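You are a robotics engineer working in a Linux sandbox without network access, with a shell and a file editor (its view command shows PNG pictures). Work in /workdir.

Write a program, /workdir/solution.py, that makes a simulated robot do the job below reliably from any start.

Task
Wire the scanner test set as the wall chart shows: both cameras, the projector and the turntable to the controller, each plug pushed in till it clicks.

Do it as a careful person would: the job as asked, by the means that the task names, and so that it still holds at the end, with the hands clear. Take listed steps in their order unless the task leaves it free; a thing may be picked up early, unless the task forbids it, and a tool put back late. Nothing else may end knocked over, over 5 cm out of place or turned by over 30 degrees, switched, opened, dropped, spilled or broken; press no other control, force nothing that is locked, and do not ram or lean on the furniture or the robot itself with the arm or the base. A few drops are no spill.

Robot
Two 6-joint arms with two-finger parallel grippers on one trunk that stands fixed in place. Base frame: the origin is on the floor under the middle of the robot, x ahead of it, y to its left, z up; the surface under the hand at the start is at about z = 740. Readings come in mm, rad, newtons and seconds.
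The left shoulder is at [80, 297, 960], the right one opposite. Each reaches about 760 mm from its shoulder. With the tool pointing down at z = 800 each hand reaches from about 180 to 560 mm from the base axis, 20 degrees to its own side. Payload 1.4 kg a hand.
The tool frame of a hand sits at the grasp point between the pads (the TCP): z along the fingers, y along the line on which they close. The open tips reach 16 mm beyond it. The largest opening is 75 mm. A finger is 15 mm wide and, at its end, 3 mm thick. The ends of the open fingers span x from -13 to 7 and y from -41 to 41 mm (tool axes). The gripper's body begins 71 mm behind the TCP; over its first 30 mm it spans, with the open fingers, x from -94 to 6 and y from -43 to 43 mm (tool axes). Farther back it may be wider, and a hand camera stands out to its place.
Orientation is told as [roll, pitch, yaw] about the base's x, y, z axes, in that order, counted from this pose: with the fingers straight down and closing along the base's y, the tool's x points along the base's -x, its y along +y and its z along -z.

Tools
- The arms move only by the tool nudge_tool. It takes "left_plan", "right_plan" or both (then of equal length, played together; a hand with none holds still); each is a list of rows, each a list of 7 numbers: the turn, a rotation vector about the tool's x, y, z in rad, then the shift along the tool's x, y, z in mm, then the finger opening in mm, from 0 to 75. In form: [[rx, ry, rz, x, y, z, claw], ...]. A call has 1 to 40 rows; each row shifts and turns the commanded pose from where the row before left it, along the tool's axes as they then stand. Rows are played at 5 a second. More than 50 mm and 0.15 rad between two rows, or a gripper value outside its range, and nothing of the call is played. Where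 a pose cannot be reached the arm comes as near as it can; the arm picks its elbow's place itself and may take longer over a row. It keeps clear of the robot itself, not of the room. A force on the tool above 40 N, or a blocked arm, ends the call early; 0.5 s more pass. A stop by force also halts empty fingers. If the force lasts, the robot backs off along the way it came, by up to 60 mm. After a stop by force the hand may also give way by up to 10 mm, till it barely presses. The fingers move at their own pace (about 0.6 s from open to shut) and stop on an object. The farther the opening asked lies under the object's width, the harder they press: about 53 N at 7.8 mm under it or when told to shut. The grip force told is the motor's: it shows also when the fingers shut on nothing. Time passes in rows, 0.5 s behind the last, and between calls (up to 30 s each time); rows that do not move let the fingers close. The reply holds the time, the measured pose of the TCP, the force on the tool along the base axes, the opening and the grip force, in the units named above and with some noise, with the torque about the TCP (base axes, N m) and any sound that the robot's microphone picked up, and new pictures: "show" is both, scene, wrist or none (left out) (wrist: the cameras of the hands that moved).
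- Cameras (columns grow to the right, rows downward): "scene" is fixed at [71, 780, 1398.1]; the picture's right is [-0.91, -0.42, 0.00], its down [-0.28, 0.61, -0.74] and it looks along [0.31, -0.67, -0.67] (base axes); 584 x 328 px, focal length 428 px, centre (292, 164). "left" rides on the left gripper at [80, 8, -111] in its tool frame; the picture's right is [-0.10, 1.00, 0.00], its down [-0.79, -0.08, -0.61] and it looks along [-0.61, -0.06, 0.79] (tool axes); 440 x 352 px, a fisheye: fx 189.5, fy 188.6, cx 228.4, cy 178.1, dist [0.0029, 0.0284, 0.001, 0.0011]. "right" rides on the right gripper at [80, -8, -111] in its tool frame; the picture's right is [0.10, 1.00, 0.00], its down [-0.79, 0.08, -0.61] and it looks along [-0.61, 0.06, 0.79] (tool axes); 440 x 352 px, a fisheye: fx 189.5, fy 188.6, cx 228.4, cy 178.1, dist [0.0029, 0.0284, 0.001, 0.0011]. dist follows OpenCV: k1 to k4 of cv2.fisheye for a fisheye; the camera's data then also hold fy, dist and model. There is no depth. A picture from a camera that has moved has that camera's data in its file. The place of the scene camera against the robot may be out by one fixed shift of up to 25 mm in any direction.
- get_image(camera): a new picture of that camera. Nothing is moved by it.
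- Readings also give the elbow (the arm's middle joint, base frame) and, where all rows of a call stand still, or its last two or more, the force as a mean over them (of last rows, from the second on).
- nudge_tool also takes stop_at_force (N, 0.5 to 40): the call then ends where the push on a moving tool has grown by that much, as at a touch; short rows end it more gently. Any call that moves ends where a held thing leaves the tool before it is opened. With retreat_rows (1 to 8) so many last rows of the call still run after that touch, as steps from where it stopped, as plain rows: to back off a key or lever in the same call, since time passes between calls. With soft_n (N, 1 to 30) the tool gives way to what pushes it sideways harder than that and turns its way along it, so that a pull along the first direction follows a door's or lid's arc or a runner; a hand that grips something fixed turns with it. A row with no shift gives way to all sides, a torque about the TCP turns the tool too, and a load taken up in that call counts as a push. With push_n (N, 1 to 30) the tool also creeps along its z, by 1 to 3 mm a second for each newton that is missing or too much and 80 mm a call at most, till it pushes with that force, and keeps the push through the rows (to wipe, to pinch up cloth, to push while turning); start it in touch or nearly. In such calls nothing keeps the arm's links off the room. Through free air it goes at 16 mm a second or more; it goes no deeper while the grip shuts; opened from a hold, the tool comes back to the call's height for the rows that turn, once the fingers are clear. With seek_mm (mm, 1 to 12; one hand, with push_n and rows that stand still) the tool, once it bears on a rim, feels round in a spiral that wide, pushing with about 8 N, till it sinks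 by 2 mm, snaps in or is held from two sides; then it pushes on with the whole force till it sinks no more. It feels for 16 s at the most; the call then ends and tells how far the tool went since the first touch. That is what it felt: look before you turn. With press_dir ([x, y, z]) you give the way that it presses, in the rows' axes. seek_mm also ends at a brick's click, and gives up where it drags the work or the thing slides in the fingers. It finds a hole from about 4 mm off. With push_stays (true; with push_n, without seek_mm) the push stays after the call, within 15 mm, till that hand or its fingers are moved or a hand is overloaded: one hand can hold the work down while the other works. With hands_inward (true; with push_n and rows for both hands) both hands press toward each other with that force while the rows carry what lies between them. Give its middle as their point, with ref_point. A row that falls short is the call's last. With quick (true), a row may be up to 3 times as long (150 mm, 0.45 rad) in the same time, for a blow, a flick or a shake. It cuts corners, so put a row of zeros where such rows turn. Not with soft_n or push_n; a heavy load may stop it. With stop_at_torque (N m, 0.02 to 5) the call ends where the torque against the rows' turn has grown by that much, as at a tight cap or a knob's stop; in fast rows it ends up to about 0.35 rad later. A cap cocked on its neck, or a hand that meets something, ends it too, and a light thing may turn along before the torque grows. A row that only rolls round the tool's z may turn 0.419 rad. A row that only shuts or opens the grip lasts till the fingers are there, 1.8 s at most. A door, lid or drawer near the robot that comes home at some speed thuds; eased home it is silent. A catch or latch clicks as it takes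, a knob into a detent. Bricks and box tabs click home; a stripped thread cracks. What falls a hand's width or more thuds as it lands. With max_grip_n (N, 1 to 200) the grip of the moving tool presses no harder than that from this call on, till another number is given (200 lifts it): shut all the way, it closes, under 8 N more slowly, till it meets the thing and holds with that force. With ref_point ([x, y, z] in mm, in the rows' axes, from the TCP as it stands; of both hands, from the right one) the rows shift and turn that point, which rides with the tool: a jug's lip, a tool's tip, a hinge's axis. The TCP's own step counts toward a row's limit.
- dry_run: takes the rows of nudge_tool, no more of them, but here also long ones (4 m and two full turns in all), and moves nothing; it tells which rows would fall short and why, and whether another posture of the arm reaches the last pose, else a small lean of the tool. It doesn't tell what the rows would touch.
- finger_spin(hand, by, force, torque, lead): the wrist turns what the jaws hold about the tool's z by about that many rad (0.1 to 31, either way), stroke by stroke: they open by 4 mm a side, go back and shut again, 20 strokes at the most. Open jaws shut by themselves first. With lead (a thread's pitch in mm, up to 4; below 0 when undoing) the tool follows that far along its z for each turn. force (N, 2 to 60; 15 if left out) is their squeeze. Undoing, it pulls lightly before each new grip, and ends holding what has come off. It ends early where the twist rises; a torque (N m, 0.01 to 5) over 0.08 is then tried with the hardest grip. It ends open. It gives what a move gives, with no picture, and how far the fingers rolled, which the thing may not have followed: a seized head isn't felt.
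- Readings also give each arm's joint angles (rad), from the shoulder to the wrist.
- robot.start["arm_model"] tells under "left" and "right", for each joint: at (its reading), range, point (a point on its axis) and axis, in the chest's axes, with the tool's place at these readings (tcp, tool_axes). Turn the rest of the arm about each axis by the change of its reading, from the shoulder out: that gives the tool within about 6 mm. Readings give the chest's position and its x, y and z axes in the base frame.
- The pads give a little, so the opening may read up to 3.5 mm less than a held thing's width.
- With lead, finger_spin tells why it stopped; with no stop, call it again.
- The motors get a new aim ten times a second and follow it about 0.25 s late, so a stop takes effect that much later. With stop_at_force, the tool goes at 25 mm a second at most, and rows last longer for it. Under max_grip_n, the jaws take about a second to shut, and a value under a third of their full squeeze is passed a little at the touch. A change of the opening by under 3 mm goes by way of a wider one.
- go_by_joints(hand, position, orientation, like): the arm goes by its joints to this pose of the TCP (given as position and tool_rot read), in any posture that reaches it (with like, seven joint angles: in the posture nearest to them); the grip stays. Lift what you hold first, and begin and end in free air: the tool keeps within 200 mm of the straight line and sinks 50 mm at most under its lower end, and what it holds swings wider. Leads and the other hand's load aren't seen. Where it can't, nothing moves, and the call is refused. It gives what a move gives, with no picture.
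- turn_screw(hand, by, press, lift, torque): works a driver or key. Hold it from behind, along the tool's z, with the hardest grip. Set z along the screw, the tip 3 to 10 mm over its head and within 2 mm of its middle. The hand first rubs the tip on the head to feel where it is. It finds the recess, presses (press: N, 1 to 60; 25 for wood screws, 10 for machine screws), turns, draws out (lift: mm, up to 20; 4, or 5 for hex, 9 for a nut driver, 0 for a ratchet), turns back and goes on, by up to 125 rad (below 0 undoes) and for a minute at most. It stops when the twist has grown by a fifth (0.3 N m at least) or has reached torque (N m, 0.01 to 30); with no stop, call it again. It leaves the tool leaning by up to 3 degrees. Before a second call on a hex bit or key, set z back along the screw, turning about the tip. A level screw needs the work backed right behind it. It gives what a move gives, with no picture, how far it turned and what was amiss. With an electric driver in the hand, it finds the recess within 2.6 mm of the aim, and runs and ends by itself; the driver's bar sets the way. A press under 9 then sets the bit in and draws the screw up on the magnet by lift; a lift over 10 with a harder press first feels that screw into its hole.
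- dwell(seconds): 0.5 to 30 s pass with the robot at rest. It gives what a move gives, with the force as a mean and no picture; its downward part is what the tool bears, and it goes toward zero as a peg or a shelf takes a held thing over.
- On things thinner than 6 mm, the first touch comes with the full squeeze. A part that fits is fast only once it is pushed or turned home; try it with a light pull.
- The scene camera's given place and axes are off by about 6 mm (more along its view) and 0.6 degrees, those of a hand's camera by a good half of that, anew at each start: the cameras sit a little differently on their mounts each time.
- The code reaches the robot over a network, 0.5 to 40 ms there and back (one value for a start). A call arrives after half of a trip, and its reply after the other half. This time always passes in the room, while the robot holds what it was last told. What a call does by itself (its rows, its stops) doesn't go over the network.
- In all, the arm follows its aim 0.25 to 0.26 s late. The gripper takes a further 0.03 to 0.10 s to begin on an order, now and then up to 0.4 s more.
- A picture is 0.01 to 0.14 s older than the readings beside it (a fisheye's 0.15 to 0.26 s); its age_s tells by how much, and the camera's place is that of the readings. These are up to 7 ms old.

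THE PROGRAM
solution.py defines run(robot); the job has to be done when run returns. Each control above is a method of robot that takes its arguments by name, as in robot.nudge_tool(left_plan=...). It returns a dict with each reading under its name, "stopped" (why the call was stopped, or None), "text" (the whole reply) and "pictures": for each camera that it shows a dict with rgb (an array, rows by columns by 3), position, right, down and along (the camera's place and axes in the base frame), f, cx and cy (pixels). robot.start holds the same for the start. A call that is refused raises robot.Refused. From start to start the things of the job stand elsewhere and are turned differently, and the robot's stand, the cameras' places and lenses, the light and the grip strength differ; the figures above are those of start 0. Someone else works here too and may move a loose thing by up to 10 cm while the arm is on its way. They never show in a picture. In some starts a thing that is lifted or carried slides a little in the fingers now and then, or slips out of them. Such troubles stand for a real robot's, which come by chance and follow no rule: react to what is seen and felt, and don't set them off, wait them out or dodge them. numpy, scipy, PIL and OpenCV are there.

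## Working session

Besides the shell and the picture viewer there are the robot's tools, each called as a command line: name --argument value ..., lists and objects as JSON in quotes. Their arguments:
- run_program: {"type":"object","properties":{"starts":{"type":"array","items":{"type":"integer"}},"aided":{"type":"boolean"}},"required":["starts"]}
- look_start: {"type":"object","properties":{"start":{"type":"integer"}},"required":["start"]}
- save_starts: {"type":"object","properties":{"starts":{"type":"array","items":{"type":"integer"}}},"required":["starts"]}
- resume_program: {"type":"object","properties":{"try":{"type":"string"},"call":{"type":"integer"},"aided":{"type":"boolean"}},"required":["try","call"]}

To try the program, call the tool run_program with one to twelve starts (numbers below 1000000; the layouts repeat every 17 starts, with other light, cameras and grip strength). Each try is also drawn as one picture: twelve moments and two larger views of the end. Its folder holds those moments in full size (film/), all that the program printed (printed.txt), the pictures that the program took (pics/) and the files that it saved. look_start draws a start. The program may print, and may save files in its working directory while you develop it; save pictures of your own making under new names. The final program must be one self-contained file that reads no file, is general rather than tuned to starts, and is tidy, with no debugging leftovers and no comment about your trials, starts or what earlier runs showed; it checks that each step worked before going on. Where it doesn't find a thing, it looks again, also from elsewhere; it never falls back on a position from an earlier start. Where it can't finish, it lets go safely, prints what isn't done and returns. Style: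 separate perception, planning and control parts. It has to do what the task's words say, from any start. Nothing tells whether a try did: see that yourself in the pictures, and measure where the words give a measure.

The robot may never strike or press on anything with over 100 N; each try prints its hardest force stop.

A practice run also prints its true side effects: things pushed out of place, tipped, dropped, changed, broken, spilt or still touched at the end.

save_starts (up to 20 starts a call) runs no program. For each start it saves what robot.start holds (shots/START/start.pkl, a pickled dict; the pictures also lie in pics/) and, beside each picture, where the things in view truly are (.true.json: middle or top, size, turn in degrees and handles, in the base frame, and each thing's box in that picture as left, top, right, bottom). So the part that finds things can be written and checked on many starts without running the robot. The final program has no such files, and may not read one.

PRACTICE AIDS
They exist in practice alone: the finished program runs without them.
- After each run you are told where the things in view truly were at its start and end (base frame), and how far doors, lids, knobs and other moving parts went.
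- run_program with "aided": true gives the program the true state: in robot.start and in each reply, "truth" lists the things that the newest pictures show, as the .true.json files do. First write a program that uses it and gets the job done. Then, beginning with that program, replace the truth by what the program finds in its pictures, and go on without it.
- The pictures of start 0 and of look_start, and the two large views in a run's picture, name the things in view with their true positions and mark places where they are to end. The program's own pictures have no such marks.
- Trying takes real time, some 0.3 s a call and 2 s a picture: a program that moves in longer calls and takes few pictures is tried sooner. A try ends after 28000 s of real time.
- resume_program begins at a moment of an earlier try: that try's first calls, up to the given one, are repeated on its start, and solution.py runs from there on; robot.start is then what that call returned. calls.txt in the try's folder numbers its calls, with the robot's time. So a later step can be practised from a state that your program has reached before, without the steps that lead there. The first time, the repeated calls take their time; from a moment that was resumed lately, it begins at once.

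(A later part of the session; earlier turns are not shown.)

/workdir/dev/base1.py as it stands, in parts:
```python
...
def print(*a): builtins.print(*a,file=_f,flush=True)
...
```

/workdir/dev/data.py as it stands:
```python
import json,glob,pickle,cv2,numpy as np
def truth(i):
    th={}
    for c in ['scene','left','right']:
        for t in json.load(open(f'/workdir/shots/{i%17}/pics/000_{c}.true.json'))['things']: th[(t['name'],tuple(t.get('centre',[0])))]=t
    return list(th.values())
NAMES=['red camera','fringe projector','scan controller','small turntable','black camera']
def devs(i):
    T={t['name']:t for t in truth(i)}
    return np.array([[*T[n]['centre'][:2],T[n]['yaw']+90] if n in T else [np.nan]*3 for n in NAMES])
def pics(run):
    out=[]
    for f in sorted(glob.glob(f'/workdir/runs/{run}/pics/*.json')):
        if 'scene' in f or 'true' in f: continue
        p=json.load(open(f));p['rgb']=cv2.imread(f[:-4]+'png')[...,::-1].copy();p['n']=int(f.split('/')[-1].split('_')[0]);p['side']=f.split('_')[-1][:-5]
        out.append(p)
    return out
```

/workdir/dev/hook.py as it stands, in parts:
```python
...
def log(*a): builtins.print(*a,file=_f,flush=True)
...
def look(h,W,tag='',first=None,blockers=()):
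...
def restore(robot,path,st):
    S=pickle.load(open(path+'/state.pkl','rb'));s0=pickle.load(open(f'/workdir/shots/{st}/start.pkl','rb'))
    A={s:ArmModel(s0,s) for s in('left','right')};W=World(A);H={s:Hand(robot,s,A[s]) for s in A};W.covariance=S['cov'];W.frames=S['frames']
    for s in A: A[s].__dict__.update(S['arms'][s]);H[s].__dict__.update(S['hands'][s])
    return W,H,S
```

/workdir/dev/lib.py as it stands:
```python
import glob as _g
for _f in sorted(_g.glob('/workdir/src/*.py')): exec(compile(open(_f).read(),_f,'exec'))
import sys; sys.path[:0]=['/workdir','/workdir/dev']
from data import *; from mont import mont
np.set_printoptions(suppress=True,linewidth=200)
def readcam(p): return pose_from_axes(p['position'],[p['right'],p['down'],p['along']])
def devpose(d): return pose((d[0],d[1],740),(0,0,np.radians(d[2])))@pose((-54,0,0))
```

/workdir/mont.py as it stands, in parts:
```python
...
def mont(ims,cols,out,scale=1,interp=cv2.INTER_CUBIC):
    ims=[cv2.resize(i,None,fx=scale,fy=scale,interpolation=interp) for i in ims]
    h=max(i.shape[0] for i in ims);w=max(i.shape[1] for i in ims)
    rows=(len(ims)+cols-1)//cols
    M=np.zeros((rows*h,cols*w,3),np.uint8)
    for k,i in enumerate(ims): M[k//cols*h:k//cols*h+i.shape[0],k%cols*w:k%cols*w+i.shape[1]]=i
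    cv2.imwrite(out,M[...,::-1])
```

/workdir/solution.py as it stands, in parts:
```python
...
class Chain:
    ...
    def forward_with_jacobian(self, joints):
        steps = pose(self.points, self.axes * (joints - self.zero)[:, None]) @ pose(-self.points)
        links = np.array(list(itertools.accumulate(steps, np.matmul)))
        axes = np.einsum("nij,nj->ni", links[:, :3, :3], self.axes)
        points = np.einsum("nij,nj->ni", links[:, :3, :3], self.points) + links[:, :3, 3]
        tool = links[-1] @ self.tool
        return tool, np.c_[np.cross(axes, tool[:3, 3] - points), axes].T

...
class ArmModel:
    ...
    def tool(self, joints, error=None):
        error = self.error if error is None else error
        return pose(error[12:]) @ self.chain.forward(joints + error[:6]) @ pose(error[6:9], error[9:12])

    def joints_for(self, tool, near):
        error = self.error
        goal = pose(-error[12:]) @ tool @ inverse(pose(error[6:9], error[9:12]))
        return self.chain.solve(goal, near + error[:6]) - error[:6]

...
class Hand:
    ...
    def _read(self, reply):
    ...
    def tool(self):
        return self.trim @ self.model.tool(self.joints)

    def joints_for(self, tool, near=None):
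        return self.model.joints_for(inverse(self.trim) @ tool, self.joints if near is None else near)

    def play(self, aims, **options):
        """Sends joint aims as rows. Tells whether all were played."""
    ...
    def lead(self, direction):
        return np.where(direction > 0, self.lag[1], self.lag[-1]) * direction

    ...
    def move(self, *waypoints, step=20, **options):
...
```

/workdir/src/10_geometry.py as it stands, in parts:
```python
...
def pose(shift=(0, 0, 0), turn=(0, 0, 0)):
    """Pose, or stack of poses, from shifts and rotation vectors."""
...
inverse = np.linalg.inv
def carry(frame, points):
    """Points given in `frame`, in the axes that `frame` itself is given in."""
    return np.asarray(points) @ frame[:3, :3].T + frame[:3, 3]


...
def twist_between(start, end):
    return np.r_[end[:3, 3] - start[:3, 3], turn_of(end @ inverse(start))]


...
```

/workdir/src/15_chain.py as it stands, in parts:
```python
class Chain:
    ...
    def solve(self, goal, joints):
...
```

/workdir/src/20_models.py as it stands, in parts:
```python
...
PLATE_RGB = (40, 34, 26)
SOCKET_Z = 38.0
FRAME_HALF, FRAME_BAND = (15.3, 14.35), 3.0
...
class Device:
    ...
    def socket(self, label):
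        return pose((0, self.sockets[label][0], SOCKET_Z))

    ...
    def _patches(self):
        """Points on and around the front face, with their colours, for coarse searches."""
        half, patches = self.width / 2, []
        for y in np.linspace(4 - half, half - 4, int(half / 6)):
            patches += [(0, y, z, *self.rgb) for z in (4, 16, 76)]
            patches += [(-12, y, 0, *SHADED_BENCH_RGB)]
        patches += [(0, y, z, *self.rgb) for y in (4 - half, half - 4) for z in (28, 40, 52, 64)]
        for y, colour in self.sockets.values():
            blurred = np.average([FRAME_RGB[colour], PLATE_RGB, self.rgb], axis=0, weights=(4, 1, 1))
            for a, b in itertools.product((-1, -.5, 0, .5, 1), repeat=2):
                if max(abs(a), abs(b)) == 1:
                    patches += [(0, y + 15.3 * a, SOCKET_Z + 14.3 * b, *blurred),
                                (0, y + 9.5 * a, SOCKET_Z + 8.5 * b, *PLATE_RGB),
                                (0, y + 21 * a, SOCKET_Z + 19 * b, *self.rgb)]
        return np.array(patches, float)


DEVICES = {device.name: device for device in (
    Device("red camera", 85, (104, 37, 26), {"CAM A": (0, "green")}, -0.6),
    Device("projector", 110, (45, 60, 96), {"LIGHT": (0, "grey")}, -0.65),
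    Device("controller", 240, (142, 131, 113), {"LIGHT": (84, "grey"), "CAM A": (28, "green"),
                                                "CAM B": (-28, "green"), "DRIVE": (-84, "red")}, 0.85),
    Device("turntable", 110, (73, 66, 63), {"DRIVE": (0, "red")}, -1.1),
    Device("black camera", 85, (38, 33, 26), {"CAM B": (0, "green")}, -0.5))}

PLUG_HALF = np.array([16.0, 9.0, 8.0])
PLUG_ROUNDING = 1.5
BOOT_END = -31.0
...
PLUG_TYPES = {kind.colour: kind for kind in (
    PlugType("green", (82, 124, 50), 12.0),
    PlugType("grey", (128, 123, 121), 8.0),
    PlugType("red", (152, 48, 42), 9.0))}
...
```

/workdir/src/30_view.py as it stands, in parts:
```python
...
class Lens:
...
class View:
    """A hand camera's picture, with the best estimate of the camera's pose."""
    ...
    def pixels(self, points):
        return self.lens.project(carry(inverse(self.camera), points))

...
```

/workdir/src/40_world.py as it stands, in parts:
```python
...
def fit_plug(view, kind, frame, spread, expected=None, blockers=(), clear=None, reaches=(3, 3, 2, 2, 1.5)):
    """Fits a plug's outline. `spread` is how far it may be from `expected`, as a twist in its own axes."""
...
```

```bash
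cd /workdir; cut -c1-330 runs/007_start0/log.txt
```

```text
start tip [-5.8, -0.3, 1.6, 0.3, 0.1, -0.4] F [-4.4 -0.7  6.4] w 17.2 {} {}
{'name': 'grey trigger plug', 'centre': [440.0, 209.0, 779.0], 'size': [18.0, 16.0, 55.0], 'yaw': -89.0, 'tilt': 91, 'foot_top_z': [771.0, 788.0]}
{'name': 'grey trigger plug', 'centre': [412.0, 345.0, 748.0], 'size': [18.0, 16.0, 55.0], 'yaw': -83.0, 'tilt': 90, 'foot_top_z': [740.0, 756.0]}
{'name': 'scan controller', 'centre': [520.0, 127.0, 784.0], 'size': [240.0, 108.0, 88.0], 'yaw': -89.0, 'tilt': 0, 'foot_top_z': [740.0, 828.0]}
-2 tip [-5.4, -0.2, 1.7, 0.3, 0.3, -0.3] F [-11.    2.3   5.8] w 16.9 {} {}
4 tip [-4.5, -0.2, 1.9, 0.6, 1.4, -0.3] F [-12.2   1.6   8.6] w 16.9 {} {}
10 tip [-2.0, 0.2, 1.9, 0.9, 2.0, -0.7] F [-16.2   1.6  12.9] w 16.9 {} {}
14 tip [1.9, 0.1, 1.7, 0.8, 2.2, -0.5] F [-16.1   1.6  11.2] w 16.9 {'heard': 'snap'} {}
18 tip [2.2, 0.5, 1.6, 1.1, 3.1, -0.5] F [-18.4   2.   13.6] w 16.9 {} {}
relax tip [0.9, -0.7, 2.0, 1.3, 3.2, -0.7] F [-3.5  0.5  3.8] w 16.9 {} {}
{'name': 'grey trigger plug', 'centre': [447.0, 210.0, 780.0], 'size': [18.0, 16.0, 55.0], 'yaw': -89.0, 'tilt': 89, 'foot_top_z': [772.0, 789.0]}
{'name': 'grey trigger plug', 'centre': [412.0, 345.0, 748.0], 'size': [18.0, 16.0, 55.0], 'yaw': -83.0, 'tilt': 90, 'foot_top_z': [740.0, 756.0]}
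{'name': 'scan controller', 'centre': [520.0, 127.0, 784.0], 'size': [240.0, 108.0, 88.0], 'yaw': -89.0, 'tilt': 0, 'foot_top_z': [740.0, 828.0]}
  look 0 in l True [0.8, 0.6, -0.6, -0.3, 0.0, 0.1] [376 443]
('pull', -2) tip [1.4, -1.2, 1.8, 1.1, 3.2, -0.7] F [ 5.1 -0.2 -0.1] w 16.9 {} {}
('pull', -6) tip [1.3, -1.1, 1.6, 0.7, 2.1, -0.1] F [ 7.  -0.3 -2.7] w 16.9 {} {}
('pull', -10) tip [0.8, -1.5, 1.6, 0.5, 1.5, -0.4] F [10.5 -1.  -7.7] w 16.9 {} {}
relax tip [1.1, -0.7, 1.3, 0.5, 1.5, -0.3] F [ 2.5  0.7 -2.1] w 16.9 {} {}
{'name': 'grey trigger plug', 'centre': [447.0, 210.0, 780.0], 'size': [18.0, 16.0, 55.0], 'yaw': -89.0, 'tilt': 91, 'foot_top_z': [771.0, 788.0]}
{'name': 'grey trigger plug', 'centre': [412.0, 345.0, 748.0], 'size': [18.0, 16.0, 55.0], 'yaw': -83.0, 'tilt': 90, 'foot_top_z': [740.0, 756.0]}
{'name': 'scan controller', 'centre': [520.0, 127.0, 784.0], 'size': [240.0, 108.0, 88.0], 'yaw': -89.0, 'tilt': 0, 'foot_top_z': [740.0, 828.0]}
open tip [1.4, -0.4, 1.4, 0.6, 1.5, -0.3] F [-0.3  0.2 -0.3] w 36.1 {} {}
{'name': 'grey trigger plug', 'centre': [447.0, 210.0, 780.0], 'size': [18.0, 16.0, 55.0], 'yaw': -89.0, 'tilt': 91, 'foot_top_z': [771.0, 788.0]}
{'name': 'grey trigger plug', 'centre': [412.0, 345.0, 748.0], 'size': [18.0, 16.0, 55.0], 'yaw': -83.0, 'tilt': 90, 'foot_top_z': [740.0, 756.0]}
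{'name': 'scan controller', 'centre': [520.0, 127.0, 784.0], 'size': [240.0, 108.0, 88.0], 'yaw': -89.0, 'tilt': 0, 'foot_top_z': [740.0, 828.0]}
  look 1 open l True [0.1, 0.2, 0.0, 0.0, 0.0, 0.0] [388 454]
(-15, 0, 0) tip [-11.3, 1.2, 3.6, 0.7, 2.9, -0.2] F [-0.1  1.1  0. ] w 75.0 {} {}
  look 2 back l True [0.3, -0.5, -0.2, 0.0, -0.0, -0.0] [402 483]
(-15, 30, 0) tip [-12.4, 28.1, 2.4, 0.9, 3.1, -0.6] F [-1.2  0.6 -1.3] w 75.0 {} {}
  look 3 back l True [-0.5, -0.6, 0.4, 0.0, 0.0, -0.1] [410 484]
(-15, -30, 10) tip [-10.8, -30.8, 12.9, 0.9, 2.9, -0.6] F [-1.3 -0.3 -1.2] w 75.0 {} {}
  look 4 back l True [0.7, 1.0, -0.6, -0.1, 0.1, 0.1] [369 453]
(-20, 0, 50) tip [-19.9, 0.1, 52.9, 0.8, 3.0, -0.8] F [ 1.5 -0.3 -0.2] w 75.0 {} {}
  look 5 back l True [-0.6, -1.2, -0.1, 0.1, 0.1, -0.2] [443 554]
away tip [-56.3, 101.4, 84.3, 1.0, 2.8, -0.9] F [ 4.9 -1.1 -0.4] w 75.0 {} {}
  look 6 side r True [0.8, -4.2, 0.8, -0.4, -0.4, 0.5] [257 297]
  look 7 side r True [5.0, 4.2, -0.4, 0.3, -0.3, 0.8] [221 338]
  look 8 side r True [-4.1, -0.2, -0.7, 0.0, 0.2, -0.7] [260 383]
```

```bash
cd /workdir; cat > dev/v1.py <<'E'
exec(open('/workdir/dev/lib.py').read())
V=pickle.load(open('/workdir/runs/007_start0/views.pkl','rb'));s0=pickle.load(open('/workdir/shots/0/start.pkl','rb'))
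ims=[]
for r in V:
    L=Lens(s0['pictures'][r['side']]);v=View(r['rgb'],L,r['camera'],r['mask'])
    So=r['frames']['controller']@DEVICES['controller'].socket('LIGHT')
    c=v.pixels(carry(So,(-16,0,0))).round().astype(int)
    im=np.pad(r['rgb'],((60,60),(60,60),(0,0)))[c[1]+15:c[1]+105,c[0]+15:c[0]+105]
    ims.append((im[::-1,::-1]*1.4).clip(0,255).astype(np.uint8))
mont(ims,3,'/workdir/v/a.png',4.5)
D=pickle.load(open('/workdir/runs/007_start0/D.pkl','rb'))
E=np.array([a-q for a,q,w,J in D]);T=np.array([-(J*np.array([.001]*3+[1]*3)[:,None]).T@w for a,q,w,J in D])
for j in range(6):
    p=np.polyfit(E[:,j],T[:,j],1);print(j,p.round(2),np.std(T[:,j]-np.polyval(p,E[:,j])).round(3))
print(np.c_[E*1000].round(0));print(T.round(2))
E
python dev/v1.py
```

```text
0 [48.16  0.01] 0.138
1 [32.8   0.35] 0.567
2 [96.44  0.14] 0.355
3 [28.42  0.27] 0.475
4 [ 2.07 -0.01] 0.071
5 [ 6.95 -0.  ] 0.043
[[  -9.   26.   -2.  -30.  -14.    3.]
 [ -11.   30.  -27.  -33.  -17.    2.]
 [ -15.   39.  -28.  -64.  -19.   -1.]
 [ -16.   54.  -35.  -75.  -17.   -8.]
 [ -16.   52.  -35.  -81.  -17.    2.]
 [ -19.   56.  -34. -106.  -19.   -1.]
 [  -5.    3.   -2.   -3.   -3.   -0.]
 [   7.  -24.   19.  -23.    0.    1.]
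 [   8.  -30.   15.    4.   12.    7.]
 [  12.  -40.   19.   52.  -15.  -12.]
 [   2.   -1.   -0.    2.   -1.    0.]
 [   1.   -0.    1.   -0.   -1.   -0.]
 [   2.    0.    0.   -6.    0.   -1.]
 [  -1.   -1.    1.    1.    2.    2.]
 [   1.    1.   -2.   -3.   -2.   -4.]
 [  -1.    0.    0.   -5.   -0.    1.]
 [  -5.  -10.   10.   18.   -8.   -9.]]
[[-0.72  1.7  -0.24 -0.36  0.05 -0.05]
 [-0.34  0.65 -2.55 -1.53 -0.1   0.07]
 [-0.51  1.41 -2.63 -1.74 -0.11 -0.04]
 [-0.89  2.41 -3.02 -2.11 -0.05 -0.03]
 [-0.82  2.33 -2.88 -2.07 -0.04  0.  ]
 [-0.9   2.49 -3.37 -2.45 -0.06  0.03]
 [-0.09  1.26 -0.07 -0.15 -0.09  0.01]
 [ 0.33  0.47  1.44  0.82 -0.12  0.03]
 [ 0.29 -0.14  1.83  1.12  0.01  0.03]
 [ 0.67 -1.12  2.2   1.5  -0.03 -0.1 ]
 [ 0.21 -0.8  -0.03  0.   -0.    0.01]
 [ 0.1   0.01  0.07  0.05 -0.03 -0.  ]
 [ 0.08 -0.12 -0.24 -0.15 -0.05 -0.  ]
 [ 0.02 -0.25 -0.24 -0.06 -0.01  0.08]
 [ 0.07 -0.04  0.08  0.09 -0.03  0.02]
 [-0.28 -0.05  0.3   0.23  0.14 -0.09]
 [-0.31  0.67  2.11  1.37  0.15 -0.11]]
```

View /workdir/v/a.png

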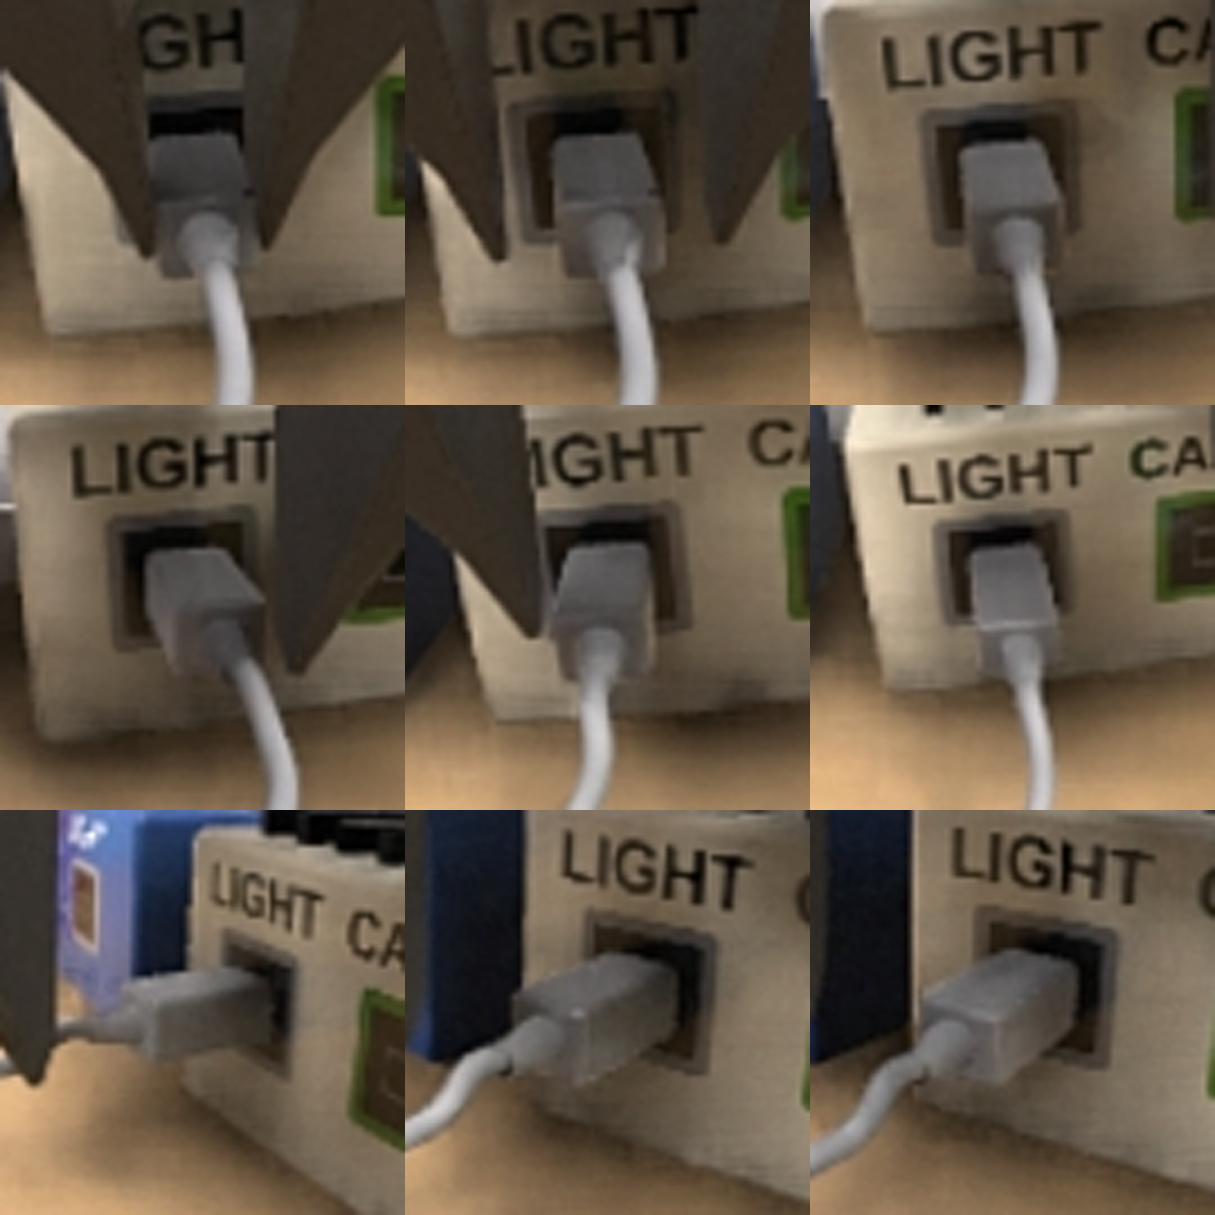

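```bash
cd /workdir; cat > dev/v2.py <<'E'
exec(open('/workdir/dev/lib.py').read())
V=pickle.load(open('/workdir/runs/007_start0/views.pkl','rb'));s0=pickle.load(open('/workdir/shots/0/start.pkl','rb'))
k=PLUG_TYPES['grey']
def rel(a,b): return (twist_between(np.eye(4),inverse(a)@b)*[1,1,1,57.3,57.3,57.3]).round(1)
N=np.zeros((6,6));g=np.zeros(6)
for r in V:
    L=Lens(s0['pictures'][r['side']]);v=View(r['rgb'],L,r['camera'],r['mask'])
    So=r['frames']['controller']@DEVICES['controller'].socket('LIGHT');P=So@pose((-16,0,0))
    f,sh=fit_plug(v,k,P,(5,5,5,.01,.01,.01));f2,_=fit_plug(v,k,P,(.05,5,5,.01,.01,.01));print(rel(P,f),round(sh,2),rel(P,f2), carry(inverse(So),v.camera[:3,3]).round())
D=pickle.load(open('/workdir/runs/007_start0/D.pkl','rb'))
for mode in range(3):
  A=[];b=[]
  for a,q,w,J in D:
    J=J*np.array([.001]*3+[1]*3)[:,None]
    M=[np.linalg.pinv(J[:3].T),np.linalg.inv(J.T)[:3],np.linalg.solve(J@J.T+1e-3*np.eye(6),J)[:3]][mode]
    A.append(-M*(a-q));b.append(w[:3])
  A=np.vstack(A);b=np.hstack(b);K=np.linalg.lstsq(A,b,rcond=None)[0];print(K.round(1),np.std(A@K-b))
E
python dev/v2.py
```

```text
[ 0.6 -0.6 -0.2  0.   0.  -0. ] 0.77 [ 0.  -0.6  0.1  0.1  0.  -0. ] [-161.    8.   66.]
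[ 0.3 -0.1 -0.5 -0.1 -0.2 -0.1] 0.86 [ 0.  -0.  -0.4 -0.1 -0.2 -0.1] [-164.    7.   61.]
[-1.8  0.2  0.5  0.2 -0.  -0.1] 0.77 [-0.   0.1 -0.2  0.2 -0.2  0.2] [-175.    8.   67.]
[ 0.3 -0.2 -0.2 -0.  -0.1  0.2] 0.93 [ 0.  -0.2 -0.1 -0.  -0.   0.1] [-176.   36.   67.]
[-1.9 -0.4  0.4  0.  -0.2  0.4] 0.94 [-0.  -0.1 -0.3 -0.1 -0.3  0.3] [-174.  -21.   75.]
[-3.6 -0.1  1.8 -0.2 -0.3  0.2] 0.86 [-0.  -0.3 -0.2 -0.1 -0.1  0.5] [-184.    8.  116.]
[-0.3 -0.3 -0.4 -0.3 -0.2  0. ] 0.76 [-0.   0.1 -0.5 -0.2 -0.2  0. ] [-120. -166.   67.]
[-3.5 -1.4  1.  -0.1 -0.4 -0.1] 0.76 [-0.   0.5 -0.3 -0.1 -0.7  0.2] [-148.  -94.   61.]
[-2.   0.2  0.6 -0.  -0.5  0.1] 0.83 [-0.   1.2 -0.2  0.1 -0.7  0.1] [-154.  -81.   63.]
[ 68.6  26.4  94.4  42.5  33.4 122.7] 1.0993984285455956
[64.8 64.3 49.5  9.6 -4.6  4.2] 1.347531415136891
[65.9 65.7 51.7 10.  -4.6  4.2] 1.3456092971053448
```

```bash
cd /workdir; python - <<'E'
import re
p='src/20_models.py';s=open(p).read()
s=s.replace('SOCKET_Z = 38.0','SOCKET_Z = 40.0').replace('"green")}, -0.6)','"green")}, 1.4)').replace('-0.65)','1.35)').replace('"red")}, 0.85)','"red")}, 2.85)').replace('-1.1)','0.9)').replace('"green")}, -0.5)','"green")}, 1.5)')
s=s.replace('for z in (4, 16, 76)','for z in (6, 18, 76)').replace('PLUG_ROUNDING = 1.5','PLUG_ROUNDING = 1.0')
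open(p,'w').write(s)
E
cat > dev/e5.py <<'E'
KJ=np.array([80,80,80,10,10,10.])*1000
def main(robot):
    W,H,S=restore(robot,'/workdir/runs/005_start0',0);L,R=H['left'],H['right'];k=PLUG_TYPES['grey'];hold=S['hold']@pose((6.8,0,-1.7))
    for a in W.arms.values(): a.error[14]+=2
    So=lambda:W.socket('controller','LIGHT');tip=lambda:L.tool@hold@k.tip
    at=lambda *p:So()@pose(p)@inverse(hold@k.tip)
    look(L,W);log('start',rel(So(),tip()))
    L.move(at(-14,0,0),step=5)
    def path(y,z,x0,x1,step):
        out=[];q=L.joints
        for x in np.linspace(x0,x1,int(np.ceil((x1-x0)/step))+1): q=L.joints_for(at(x,y,z),q);out.append(q)
        return np.array(out)
    # repeatability of a run-up
    for step in(3,6):
      P=path(0,0,-16,-4,step);s=np.sign(P[-1]-P[0]);log('dq',((P[-1]-P[0])*1000).round())
      ex=np.maximum(0.015-abs(P[-1]-P[0]),0)*s;P=P-np.linspace(1,0,len(P))[:,None]*ex;ld=L.lead(s);lb=L.lead(-s)
      for it in range(4):
        L.play([P[0]+lb]*3+list(P+ld));e=L.joints-P[-1];look(L,W);log('rep',step,(e*1000).round(1),rel(So(),tip()))
E
cat src/*.py dev/hook.py dev/e5.py > solution.py
```

```text
(no output)
```

resume_program --try "005_start0" --call 46

```text
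start 0: the program ran to its end; ended at 62 s after 18 calls; force stops 0; side effects: ts light lead a is still touched; picture: runs/008_start0/film.png
truly, at the start (base frame, mm): green data lead middle [253.0, 310.0, 743.0]; green data plug middle [355.0, 146.0, 748.0], turned -89.0 degrees; green data plug middle [347.0, 478.0, 748.0], turned -89.0 degrees; grey trigger lead middle [347.0, 279.0, 744.0]; grey trigger plug middle [410.0, 210.0, 748.0], turned -91.0 degrees; grey trigger plug middle [411.0, 346.0, 748.0], turned -91.0 degrees; red drive lead middle [310.0, -44.0, 744.0]; red drive plug middle [371.0, 26.0, 748.0], turned -88.0 degrees; red drive plug middle [375.0, -110.0, 748.0], turned -88.0 degrees; green data lead middle [235.0, -33.0, 743.0]; green data plug middle [370.0, 104.0, 748.0], turned -104.0 degrees; green data plug middle [290.0, -218.0, 748.0], turned -104.0 degrees; small turntable middle [525.0, -97.0, 787.0], turned -85.0 degrees; fringe projector middle [524.0, 327.0, 795.0], turned -96.0 degrees; scan controller middle [520.0, 127.0, 784.0], turned -89.0 degrees; black camera middle [529.0, -240.0, 795.0], turned -90.0 degrees
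truly, at the end (base frame, mm): green data lead middle [253.0, 310.0, 743.0]; green data plug middle [355.0, 146.0, 748.0], turned -89.0 degrees; green data plug middle [347.0, 478.0, 748.0], turned -89.0 degrees; grey trigger lead middle [361.0, 271.0, 759.0]; grey trigger plug middle [435.0, 209.0, 780.0], turned -89.0 degrees; grey trigger plug middle [412.0, 345.0, 748.0], turned -86.0 degrees; red drive lead middle [310.0, -44.0, 744.0]; red drive plug middle [371.0, 26.0, 748.0], turned -88.0 degrees; red drive plug middle [375.0, -110.0, 748.0], turned -88.0 degrees; green data lead middle [235.0, -33.0, 743.0]; green data plug middle [370.0, 104.0, 748.0], turned -104.0 degrees; green data plug middle [290.0, -218.0, 748.0], turned -104.0 degrees; scan controller middle [520.0, 127.0, 784.0], turned -89.0 degrees; fringe projector middle [524.0, 327.0, 795.0], turned -96.0 degrees; small turntable middle [525.0, -97.0, 787.0], turned -85.0 degrees; red camera middle [511.0, 469.0, 795.0], turned -101.0 degrees
```

```bash
cd /workdir; grep -v look runs/008_start0/log.txt | cut -c1-200
```

```text
start [1.1, -0.6, -0.1, 0.2, 0.2, -0.4]
dq [-12.  31. -50.  16.  -6. -10.]
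rep 3 [ 2.  -1.2  4.2 -5.6 -2.  -1.1] [-4.9, -1.4, 0.4, -0.2, -0.2, -0.3]
rep 3 [-1.3 -4.6  4.5 -1.4 -4.7  1.7] [-4.3, -0.3, 0.7, -0.4, -0.1, 0.0]
rep 3 [-0.2 -4.5  5.7 -8.3 -6.3 -1.5] [-5.0, -1.5, 0.7, -0.5, -0.2, -0.4]
rep 3 [ -1.   -4.7  10.8 -12.7  -8.9  -3.4] [-5.4, -1.2, 0.0, -0.6, -0.2, -0.5]
dq [-12.  31. -50.  16.  -7. -11.]
rep 6 [  0.8  -2.6   8.7 -14.6  -2.8  -1.4] [-4.1, -0.7, 0.7, -0.3, -0.5, -0.1]
rep 6 [  1.9  -4.5   7.6 -13.2  -5.5   1.2] [-4.7, -2.2, 0.8, -0.4, -0.4, -0.2]
rep 6 [  1.6  -0.5   7.6 -13.3  -3.7   1.5] [-7.2, -0.4, -1.5, -0.2, 0.1, -0.1]
rep 6 [ 0.8 -3.7  0.7 -0.2 -5.3 -1.7] [-3.6, -0.7, 1.8, -0.3, -0.2, -0.0]
```

```bash
cd /workdir; cat > dev/e5.py <<'E'
KJ=np.array([80,80,80,10,10,10.])*1000
def main(robot):
    W,H,S=restore(robot,'/workdir/runs/005_start0',0);L,R=H['left'],H['right'];k=PLUG_TYPES['grey'];hold=S['hold']@pose((6.8,0,-1.7))
    for a in W.arms.values(): a.error[14]+=2
    So=lambda:W.socket('controller','LIGHT');tip=lambda:L.tool@hold@k.tip
    at=lambda *p:So()@pose(p)@inverse(hold@k.tip)
    look(L,W);log('start',rel(So(),tip()))
    def bend(F):
        T,J=L.model.chain.forward_with_jacobian(L.joints);f=So()[:3,0]*F
        return J.T@np.r_[f,np.cross(T[:3,:3]@(hold@k.tip)[:3,3],f)]/KJ
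    for d in((0,1),(0,-1),(1,0),(-1,0)):
      for o in(5,4,3,2,1):
        y,z=np.array(d)*o
        L.move(at(-12,y,z),step=5);L.move(at(-1,y,z),step=3);L.play([L.aim]);look(L,W);a=rel(So(),tip());base=L.aim
        heard=None
        q0=L.joints_for(at(-1,y,z));dq=L.joints_for(at(8,y,z))-q0
        L.play([base+t*(dq+bend(6)) for t in np.linspace(0.1,1,10)]+[base+dq+bend(6)]*2);heard=L.reply.get('heard');F=L.force;look(L,W)
        log((y,z),'before',a,'after',rel(So(),tip()),heard,F)
        if heard:
            for f in (4,8,12,16,20,25):
                q=L.joints.copy();b=bend(-f);L.play([q+b+L.lead(np.sign(b))*(abs(b)>.01)]*3);log('  pull',f,rel(So(),tip()),L.force,L.reply.get('heard'),L.reply['stopped'],L.width)
                if rel(So(),tip())[0]<2: break
            else: return
            if L.width<10: return
            break
E
cat src/*.py dev/hook.py dev/e5.py > solution.py
```

```text
(no output)
```

resume_program --try "005_start0" --call 46

```text
start 0: the program ran to its end; ended at 179 s after 121 calls; force stops 0; side effects: ts light lead a is still touched; picture: runs/009_start0/film.png
truly, at the start (base frame, mm): green data lead middle [253.0, 310.0, 743.0]; green data plug middle [355.0, 146.0, 748.0], turned -89.0 degrees; green data plug middle [347.0, 478.0, 748.0], turned -89.0 degrees; grey trigger lead middle [347.0, 279.0, 744.0]; grey trigger plug middle [410.0, 210.0, 748.0], turned -91.0 degrees; grey trigger plug middle [411.0, 346.0, 748.0], turned -91.0 degrees; red drive lead middle [310.0, -44.0, 744.0]; red drive plug middle [371.0, 26.0, 748.0], turned -88.0 degrees; red drive plug middle [375.0, -110.0, 748.0], turned -88.0 degrees; green data lead middle [235.0, -33.0, 743.0]; green data plug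 middle [370.0, 104.0, 748.0], turned -104.0 degrees; green data plug middle [290.0, -218.0, 748.0], turned -104.0 degrees; small turntable middle [525.0, -97.0, 787.0], turned -85.0 degrees; fringe projector middle [524.0, 327.0, 795.0], turned -96.0 degrees; scan controller middle [520.0, 127.0, 784.0], turned -89.0 degrees; black camera middle [529.0, -240.0, 795.0], turned -90.0 degrees
truly, at the end (base frame, mm): green data lead middle [253.0, 310.0, 743.0]; green data plug middle [355.0, 146.0, 748.0], turned -89.0 degrees; green data plug middle [347.0, 478.0, 748.0], turned -89.0 degrees; grey trigger lead middle [365.0, 270.0, 761.0]; grey trigger plug middle [442.0, 210.0, 781.0], turned -89.0 degrees; grey trigger plug middle [413.0, 345.0, 748.0], turned -84.0 degrees; red drive lead middle [310.0, -44.0, 744.0]; red drive plug middle [371.0, 26.0, 748.0], turned -88.0 degrees; red drive plug middle [375.0, -110.0, 748.0], turned -88.0 degrees; green data lead middle [235.0, -33.0, 743.0]; green data plug middle [370.0, 104.0, 748.0], turned -104.0 degrees; green data plug middle [290.0, -218.0, 748.0], turned -104.0 degrees; scan controller middle [520.0, 127.0, 784.0], turned -89.0 degrees; fringe projector middle [524.0, 327.0, 795.0], turned -96.0 degrees; small turntable middle [525.0, -97.0, 787.0], turned -85.0 degrees; red camera middle [511.0, 469.0, 795.0], turned -101.0 degrees
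```

```bash
cd /workdir; grep -v look runs/009_start0/log.txt | sed 's/np.int64//g' | cut -c1-200
```

```text
start [1.1, -0.6, -0.1, 0.2, 0.2, -0.4]
((0), (5)) before [-1.6, -2.3, 4.6, -0.5, -0.1, -0.4] after [-0.5, -2.4, 1.8, -0.0, 1.4, -1.0] None [-14.2   1.4   3.7]
((0), (4)) before [-0.8, 0.5, 3.8, 0.2, 0.2, 0.1] after [2.2, 0.3, 0.7, 0.2, 1.0, -0.3] None [-12.9   0.7   1.4]
((0), (3)) before [-0.6, -0.2, 2.9, -0.1, -0.0, -0.1] after [2.8, 0.1, 1.2, 0.0, 0.8, -0.7] None [-12.9   1.    2.5]
((0), (2)) before [0.0, 1.1, 2.9, 0.2, -0.2, -0.1] after [3.3, 0.3, 1.7, 0.3, 0.6, -0.4] None [-14.2   0.9   3.5]
((0), (1)) before [0.5, 0.6, 1.8, -0.0, -0.1, 0.1] after [3.3, 0.4, 1.7, 0.2, 0.6, -0.4] None [-15.9   0.6   3.2]
((0), (-5)) before [1.5, 0.5, 1.7, -0.2, -0.8, 0.0] after [4.5, 0.1, 1.6, 0.4, 0.3, -0.4] None [-16.    1.6   6.9]
((0), (-4)) before [6.7, 0.3, 1.7, -0.2, -1.5, 0.2] after [8.4, 0.2, 1.5, 0.4, -0.4, -0.2] None [-16.4   1.6   7.2]
((0), (-3)) before [8.0, 0.4, 1.7, -0.1, -1.8, 0.4] after [8.3, 0.3, 1.5, 0.5, -0.4, -0.1] None [-16.8   0.7   7.6]
((0), (-2)) before [6.2, 0.5, 1.7, -0.0, -1.3, 0.2] after [7.6, 0.3, 1.5, 0.6, -0.1, -0.2] None [-14.7   0.9   6.4]
((0), (-1)) before [5.0, 0.7, 1.7, -0.2, -1.1, 0.5] after [7.7, 0.4, 1.5, 0.6, 0.0, -0.3] None [-14.5   2.4   6.2]
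((5), (0)) before [-2.2, 5.2, -2.4, 0.4, 0.4, -0.2] after [-0.6, 5.3, -2.7, 1.0, 1.7, -0.5] None [-15.3   0.4   4.9]
((4), (0)) before [-0.6, 5.0, -0.4, 0.4, 0.0, -0.2] after [-0.5, 5.0, -1.5, 0.8, 1.4, -0.4] None [-18.4   1.8   8.6]
((3), (0)) before [-0.6, 4.4, -1.4, 0.5, 0.3, -0.0] after [-0.4, 4.4, -2.1, 0.7, 1.8, -0.3] None [-16.3   1.6   6.2]
((2), (0)) before [-0.5, 3.2, -0.4, 0.3, 0.4, -0.0] after [-0.3, 3.4, -3.0, 0.5, 1.4, -0.3] None [-15.6   0.8   3.7]
((1), (0)) before [-0.8, 3.3, -0.2, 0.3, -0.0, 0.1] after [-0.3, 3.4, -2.9, 0.7, 1.2, -0.1] None [-14.9   0.7   2.9]
((-5), (0)) before [-0.5, -5.1, 0.2, 0.3, 0.0, 0.1] after [-0.3, -5.1, -0.7, 0.6, 1.7, -0.7] None [-16.7   1.1   5.7]
((-4), (0)) before [-0.5, -2.2, -1.1, 0.4, 0.2, 0.2] after [-0.4, -2.2, -2.8, 0.5, 1.6, -0.2] None [-15.4   0.9   3.8]
((-3), (0)) before [-0.6, -2.4, -0.5, 0.1, 0.0, 0.1] after [-0.5, -2.3, -2.4, 0.4, 1.6, -0.4] None [-14.6   0.5   3.8]
((-2), (0)) before [0.3, 0.3, 1.5, 0.2, -0.4, 0.1] after [3.7, 0.4, 1.4, 0.5, 0.5, -0.1] None [-17.    0.6   4.8]
((-1), (0)) before [0.5, -0.2, 2.0, 0.2, -0.3, 0.2] after [3.9, 0.4, 1.9, 0.5, 0.4, -0.3] None [-17.1   1.8   5.2]
```

```bash
cd /workdir; grep -n -i "heard" runs/009_start0/printed.txt runs/009_start0/calls.txt | head; cat > dev/e5.py <<'E'
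KJ=np.array([80,80,80,10,10,10.])*1000
def main(robot):
    W,H,S=restore(robot,'/workdir/runs/005_start0',0);L,R=H['left'],H['right'];k=PLUG_TYPES['grey'];hold=S['hold']@pose((6.8,0,-1.7))
    for a in W.arms.values(): a.error[14]+=2
    So=lambda:W.socket('controller','LIGHT');tip=lambda:L.tool@hold@k.tip
    at=lambda *p:So()@pose(p)@inverse(hold@k.tip)
    rd=L._read
    def rd2(r):
        rd(r)
        if r.get('heard') or r.get('stopped'): log('   !!',r.get('heard'),r.get('stopped'),rel(So(),tip()))
    L._read=rd2
    look(L,W);log('start',rel(So(),tip()));log(L.model.chain.forward_with_jacobian(L.joints)[1].round(2))
    for y,z in((3,0),(-3,2),(0,-3),(-2,-2)):
        L.move(at(-12,0,0),at(-12,y,z),step=5);L.move(at(-1,y,z),step=3);L.play([L.aim]);look(L,W);a=rel(So(),tip())
        t0=L.reply['time_s'];d=L.tool[:3,:3].T@So()[:3,0];a0=L.aim.copy()
        L._read(robot.nudge_tool(left_plan=[[0,0,0,0,0,0,0]]*5,push_n=12,seek_mm=5,press_dir=d.tolist()));r=L.reply;look(L,W)
        log((y,z),'before',a,'after',rel(So(),tip()),L.force,round(r['time_s']-t0,1),{k:v for k,v in r.items() if not k.startswith(('left','right','chest')) and k not in('text','pictures','time_s')})
        log('E',((L.aim-L.joints)*1000).round())
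        lag={s:v.copy() for s,v in L.lag.items()}
        for x in(0,-10,-20,-30,-40,-50,-60,-70,-80):
            L.play([L.joints_for(at(x,0,0))]);log('  back',x,rel(So(),tip()),L.force,((L.aim-L.joints)*1000).round())
            if rel(So(),tip())[0]<-8: break
        L.aim=L.joints+L.lead(np.sign(L.joints-L.joints_for(at(5,0,0))))
        if L.width<10: return
E
cat src/*.py dev/hook.py dev/e5.py > solution.py
```

```text
(no output)
```

resume_program --try "005_start0" --call 46

```text
start 0: the program ran to its end; ended at 129 s after 40 calls; force stops 0; side effects: ts light lead a is still touched; picture: runs/010_start0/film.png
truly, at the start (base frame, mm): green data lead middle [253.0, 310.0, 743.0]; green data plug middle [355.0, 146.0, 748.0], turned -89.0 degrees; green data plug middle [347.0, 478.0, 748.0], turned -89.0 degrees; grey trigger lead middle [347.0, 279.0, 744.0]; grey trigger plug middle [410.0, 210.0, 748.0], turned -91.0 degrees; grey trigger plug middle [411.0, 346.0, 748.0], turned -91.0 degrees; red drive lead middle [310.0, -44.0, 744.0]; red drive plug middle [371.0, 26.0, 748.0], turned -88.0 degrees; red drive plug middle [375.0, -110.0, 748.0], turned -88.0 degrees; green data lead middle [235.0, -33.0, 743.0]; green data plug middle [370.0, 104.0, 748.0], turned -104.0 degrees; green data plug middle [290.0, -218.0, 748.0], turned -104.0 degrees; small turntable middle [525.0, -97.0, 787.0], turned -85.0 degrees; fringe projector middle [524.0, 327.0, 795.0], turned -96.0 degrees; scan controller middle [520.0, 127.0, 784.0], turned -89.0 degrees; black camera middle [529.0, -240.0, 795.0], turned -90.0 degrees
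truly, at the end (base frame, mm): green data lead middle [253.0, 310.0, 743.0]; green data plug middle [355.0, 146.0, 748.0], turned -89.0 degrees; green data plug middle [347.0, 478.0, 748.0], turned -89.0 degrees; grey trigger lead middle [348.0, 284.0, 768.0]; grey trigger plug middle [412.0, 219.0, 787.0], turned -92.0 degrees; grey trigger plug middle [413.0, 349.0, 750.0], turned -91.0 degrees; red drive lead middle [310.0, -44.0, 744.0]; red drive plug middle [371.0, 26.0, 748.0], turned -88.0 degrees; red drive plug middle [375.0, -110.0, 748.0], turned -88.0 degrees; green data lead middle [235.0, -33.0, 743.0]; green data plug middle [370.0, 104.0, 748.0], turned -104.0 degrees; green data plug middle [290.0, -218.0, 748.0], turned -104.0 degrees; scan controller middle [516.0, 128.0, 784.0], turned -89.0 degrees; fringe projector middle [524.0, 327.0, 795.0], turned -96.0 degrees; small turntable middle [525.0, -97.0, 787.0], turned -85.0 degrees; red camera middle [511.0, 469.0, 795.0], turned -101.0 degrees
```

```bash
cd /workdir; d=$(ls -d runs/* | tail -1); echo $d; grep -v look $d/log.txt | cut -c1-420
```

```text
runs/010_start0
start [1.1, -0.6, -0.1, 0.2, 0.2, -0.4]
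[[ -90.02 -164.8  -397.35 -213.42   36.85   -0.47]
 [-366.76   52.21  125.88   67.61  161.12  -43.99]
 [  -0.   -356.83 -255.79  -93.34   20.96   -2.26]
 [   0.      0.3     0.3     0.3     0.8    -0.57]
 [   0.      0.95    0.95    0.95   -0.25   -0.04]
 [  -1.      0.      0.      0.      0.54    0.82]]
(3, 0) before [-1.7, 1.4, -0.9, -0.4, 0.0, -0.4] after [4.2, 0.2, -0.3, 0.5, 13.1, -2.3] [-14.3   3.2  -2. ] 17.7 {'stopped': None, 'the left tool went since the first touch': [6.0, 0.8, 8.1]}
E [  23.  -77.  279. -402.   61.   27.]
  back 0 [4.1, -0.2, -0.1, 1.5, 12.7, -1.6] [-9.8  3.4 -4.4] [  30.  -93.  287. -409.   62.   33.]
  back -10 [3.8, -0.4, 0.2, 2.2, 12.3, -1.1] [ 1.9  0.7 -1.3] [  30. -117.  324. -418.   48.   31.]
  back -20 [3.4, -0.7, 0.0, 2.3, 10.7, -0.8] [ 3.5 -0.5 -5.2] [  33. -129.  331. -386.   40.   33.]
  back -30 [2.8, -0.8, 0.1, 2.2, 8.8, -0.5] [ 7.1 -0.7 -8.6] [  39. -138.  328. -341.   34.   36.]
  back -40 [2.2, -1.0, 0.0, 1.8, 7.0, -0.2] [ 11.5  -1.  -13.6] [  46. -148.  324. -294.   33.   39.]
  back -50 [-4.0, -3.5, 0.4, 1.5, 6.1, -0.4] [ 11.7  -2.1 -14.3] [  48. -152.  320. -269.   37.   43.]
  back -60 [-15.7, -8.2, 0.5, 0.9, 6.3, -1.0] [ 10.5  -4.1 -14.3] [  44. -148.  312. -263.   51.   44.]
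(-3, 2) before [-19.1, 1.4, 8.0, 1.1, 1.5, -0.3] after [-17.4, 2.0, 0.9, 2.0, 10.0, -1.1] [-13.6  -1.5  -4.3] 16.9 {'stopped': None, 'the left tool went since the first touch': [2.1, 0.4, -2.6]}
E [   7.    3.  107. -307.   23.   19.]
  back 0 [-17.6, 2.2, 1.1, 2.0, 10.0, -1.4] [-8.1 -3.8 -3.2] [   6.   -6.  131. -299.   31.   17.]
   !! None stopped in row 5 (left hand): it sank and bears again, or is held from two sides; the commanded pose is now the measured one [1.4, 7.5, 2.8, 2.2, 12.8, 0.6]
(0, -3) before [-16.0, 0.3, -12.5, 1.2, 3.7, -1.0] after [1.0, 5.8, 2.5, 2.3, 12.4, 2.0] [0.5 0.5 0.1] 8.1 {'stopped': 'stopped in row 5 (left hand): it sank and bears again, or is held from two sides; the commanded pose is now the measured one', 'the left tool went since the first touch': [22.8, 7.1, 21.4], 'stopped in row 5 (left hand)': 'it sank and bears again, or is held from two sides; the commanded pose is now
E [  29.  -54.  258. -452.   20.    4.]
  back 0 [-4.7, 7.4, -0.9, 2.9, 13.2, 1.2] [ 4.4 -2.5 -3. ] [  20.  -79.  263. -421.   12.   -8.]
  back -10 [-12.3, 9.0, 3.9, 2.9, 13.1, 1.1] [ 5.  -2.  -2.2] [  28.  -68.  271. -435.   16.    0.]
   !! None stopped in row 5 (left hand): it sank and bears again, or is held from two sides; the commanded pose is now the measured one [6.8, 0.6, 1.0, 1.8, 8.0, -0.5]
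(-2, -2) before [-6.1, 0.1, 6.4, 0.8, -0.8, -0.4] after [5.8, 0.5, 0.1, 1.7, 8.1, -0.2] [-0.2 -1.3  2.1] 15.9 {'stopped': 'stopped in row 5 (left hand): it sank and bears again, or is held from two sides; the commanded pose is now the measured one', 'the left tool went since the first touch': [5.3, 0.2, 4.0], 'stopped in row 5 (left hand)': 'it sank and bears again, or is held from two sides; the commanded pose is no
E [  14.  -43.  179. -271.   14.   41.]
  back 0 [5.5, 0.7, 0.4, 1.8, 7.9, -0.5] [ 3.7 -3.1  0.2] [  11.  -58.  193. -274.   15.   16.]
  back -10 [4.7, -0.4, 0.4, 1.6, 6.2, -1.0] [ 8.5 -3.1 -5.3] [  16.  -70.  195. -233.   19.   28.]
  back -20 [4.3, -1.2, 0.5, 1.1, 4.7, -1.0] [ 13.1  -2.6 -11.1] [  23.  -84.  200. -194.   24.   34.]
  back -30 [-6.7, -2.4, 0.7, 0.7, 4.9, -1.6] [ 9.1 -2.3 -5. ] [  27.  -80.  196. -195.   38.   42.]
  back -40 [-29.3, 4.0, 4.9, 1.8, 7.4, -1.5] [ 5.5  0.2 -2.1] [  33.  -44.  191. -270.   35.   50.]
```

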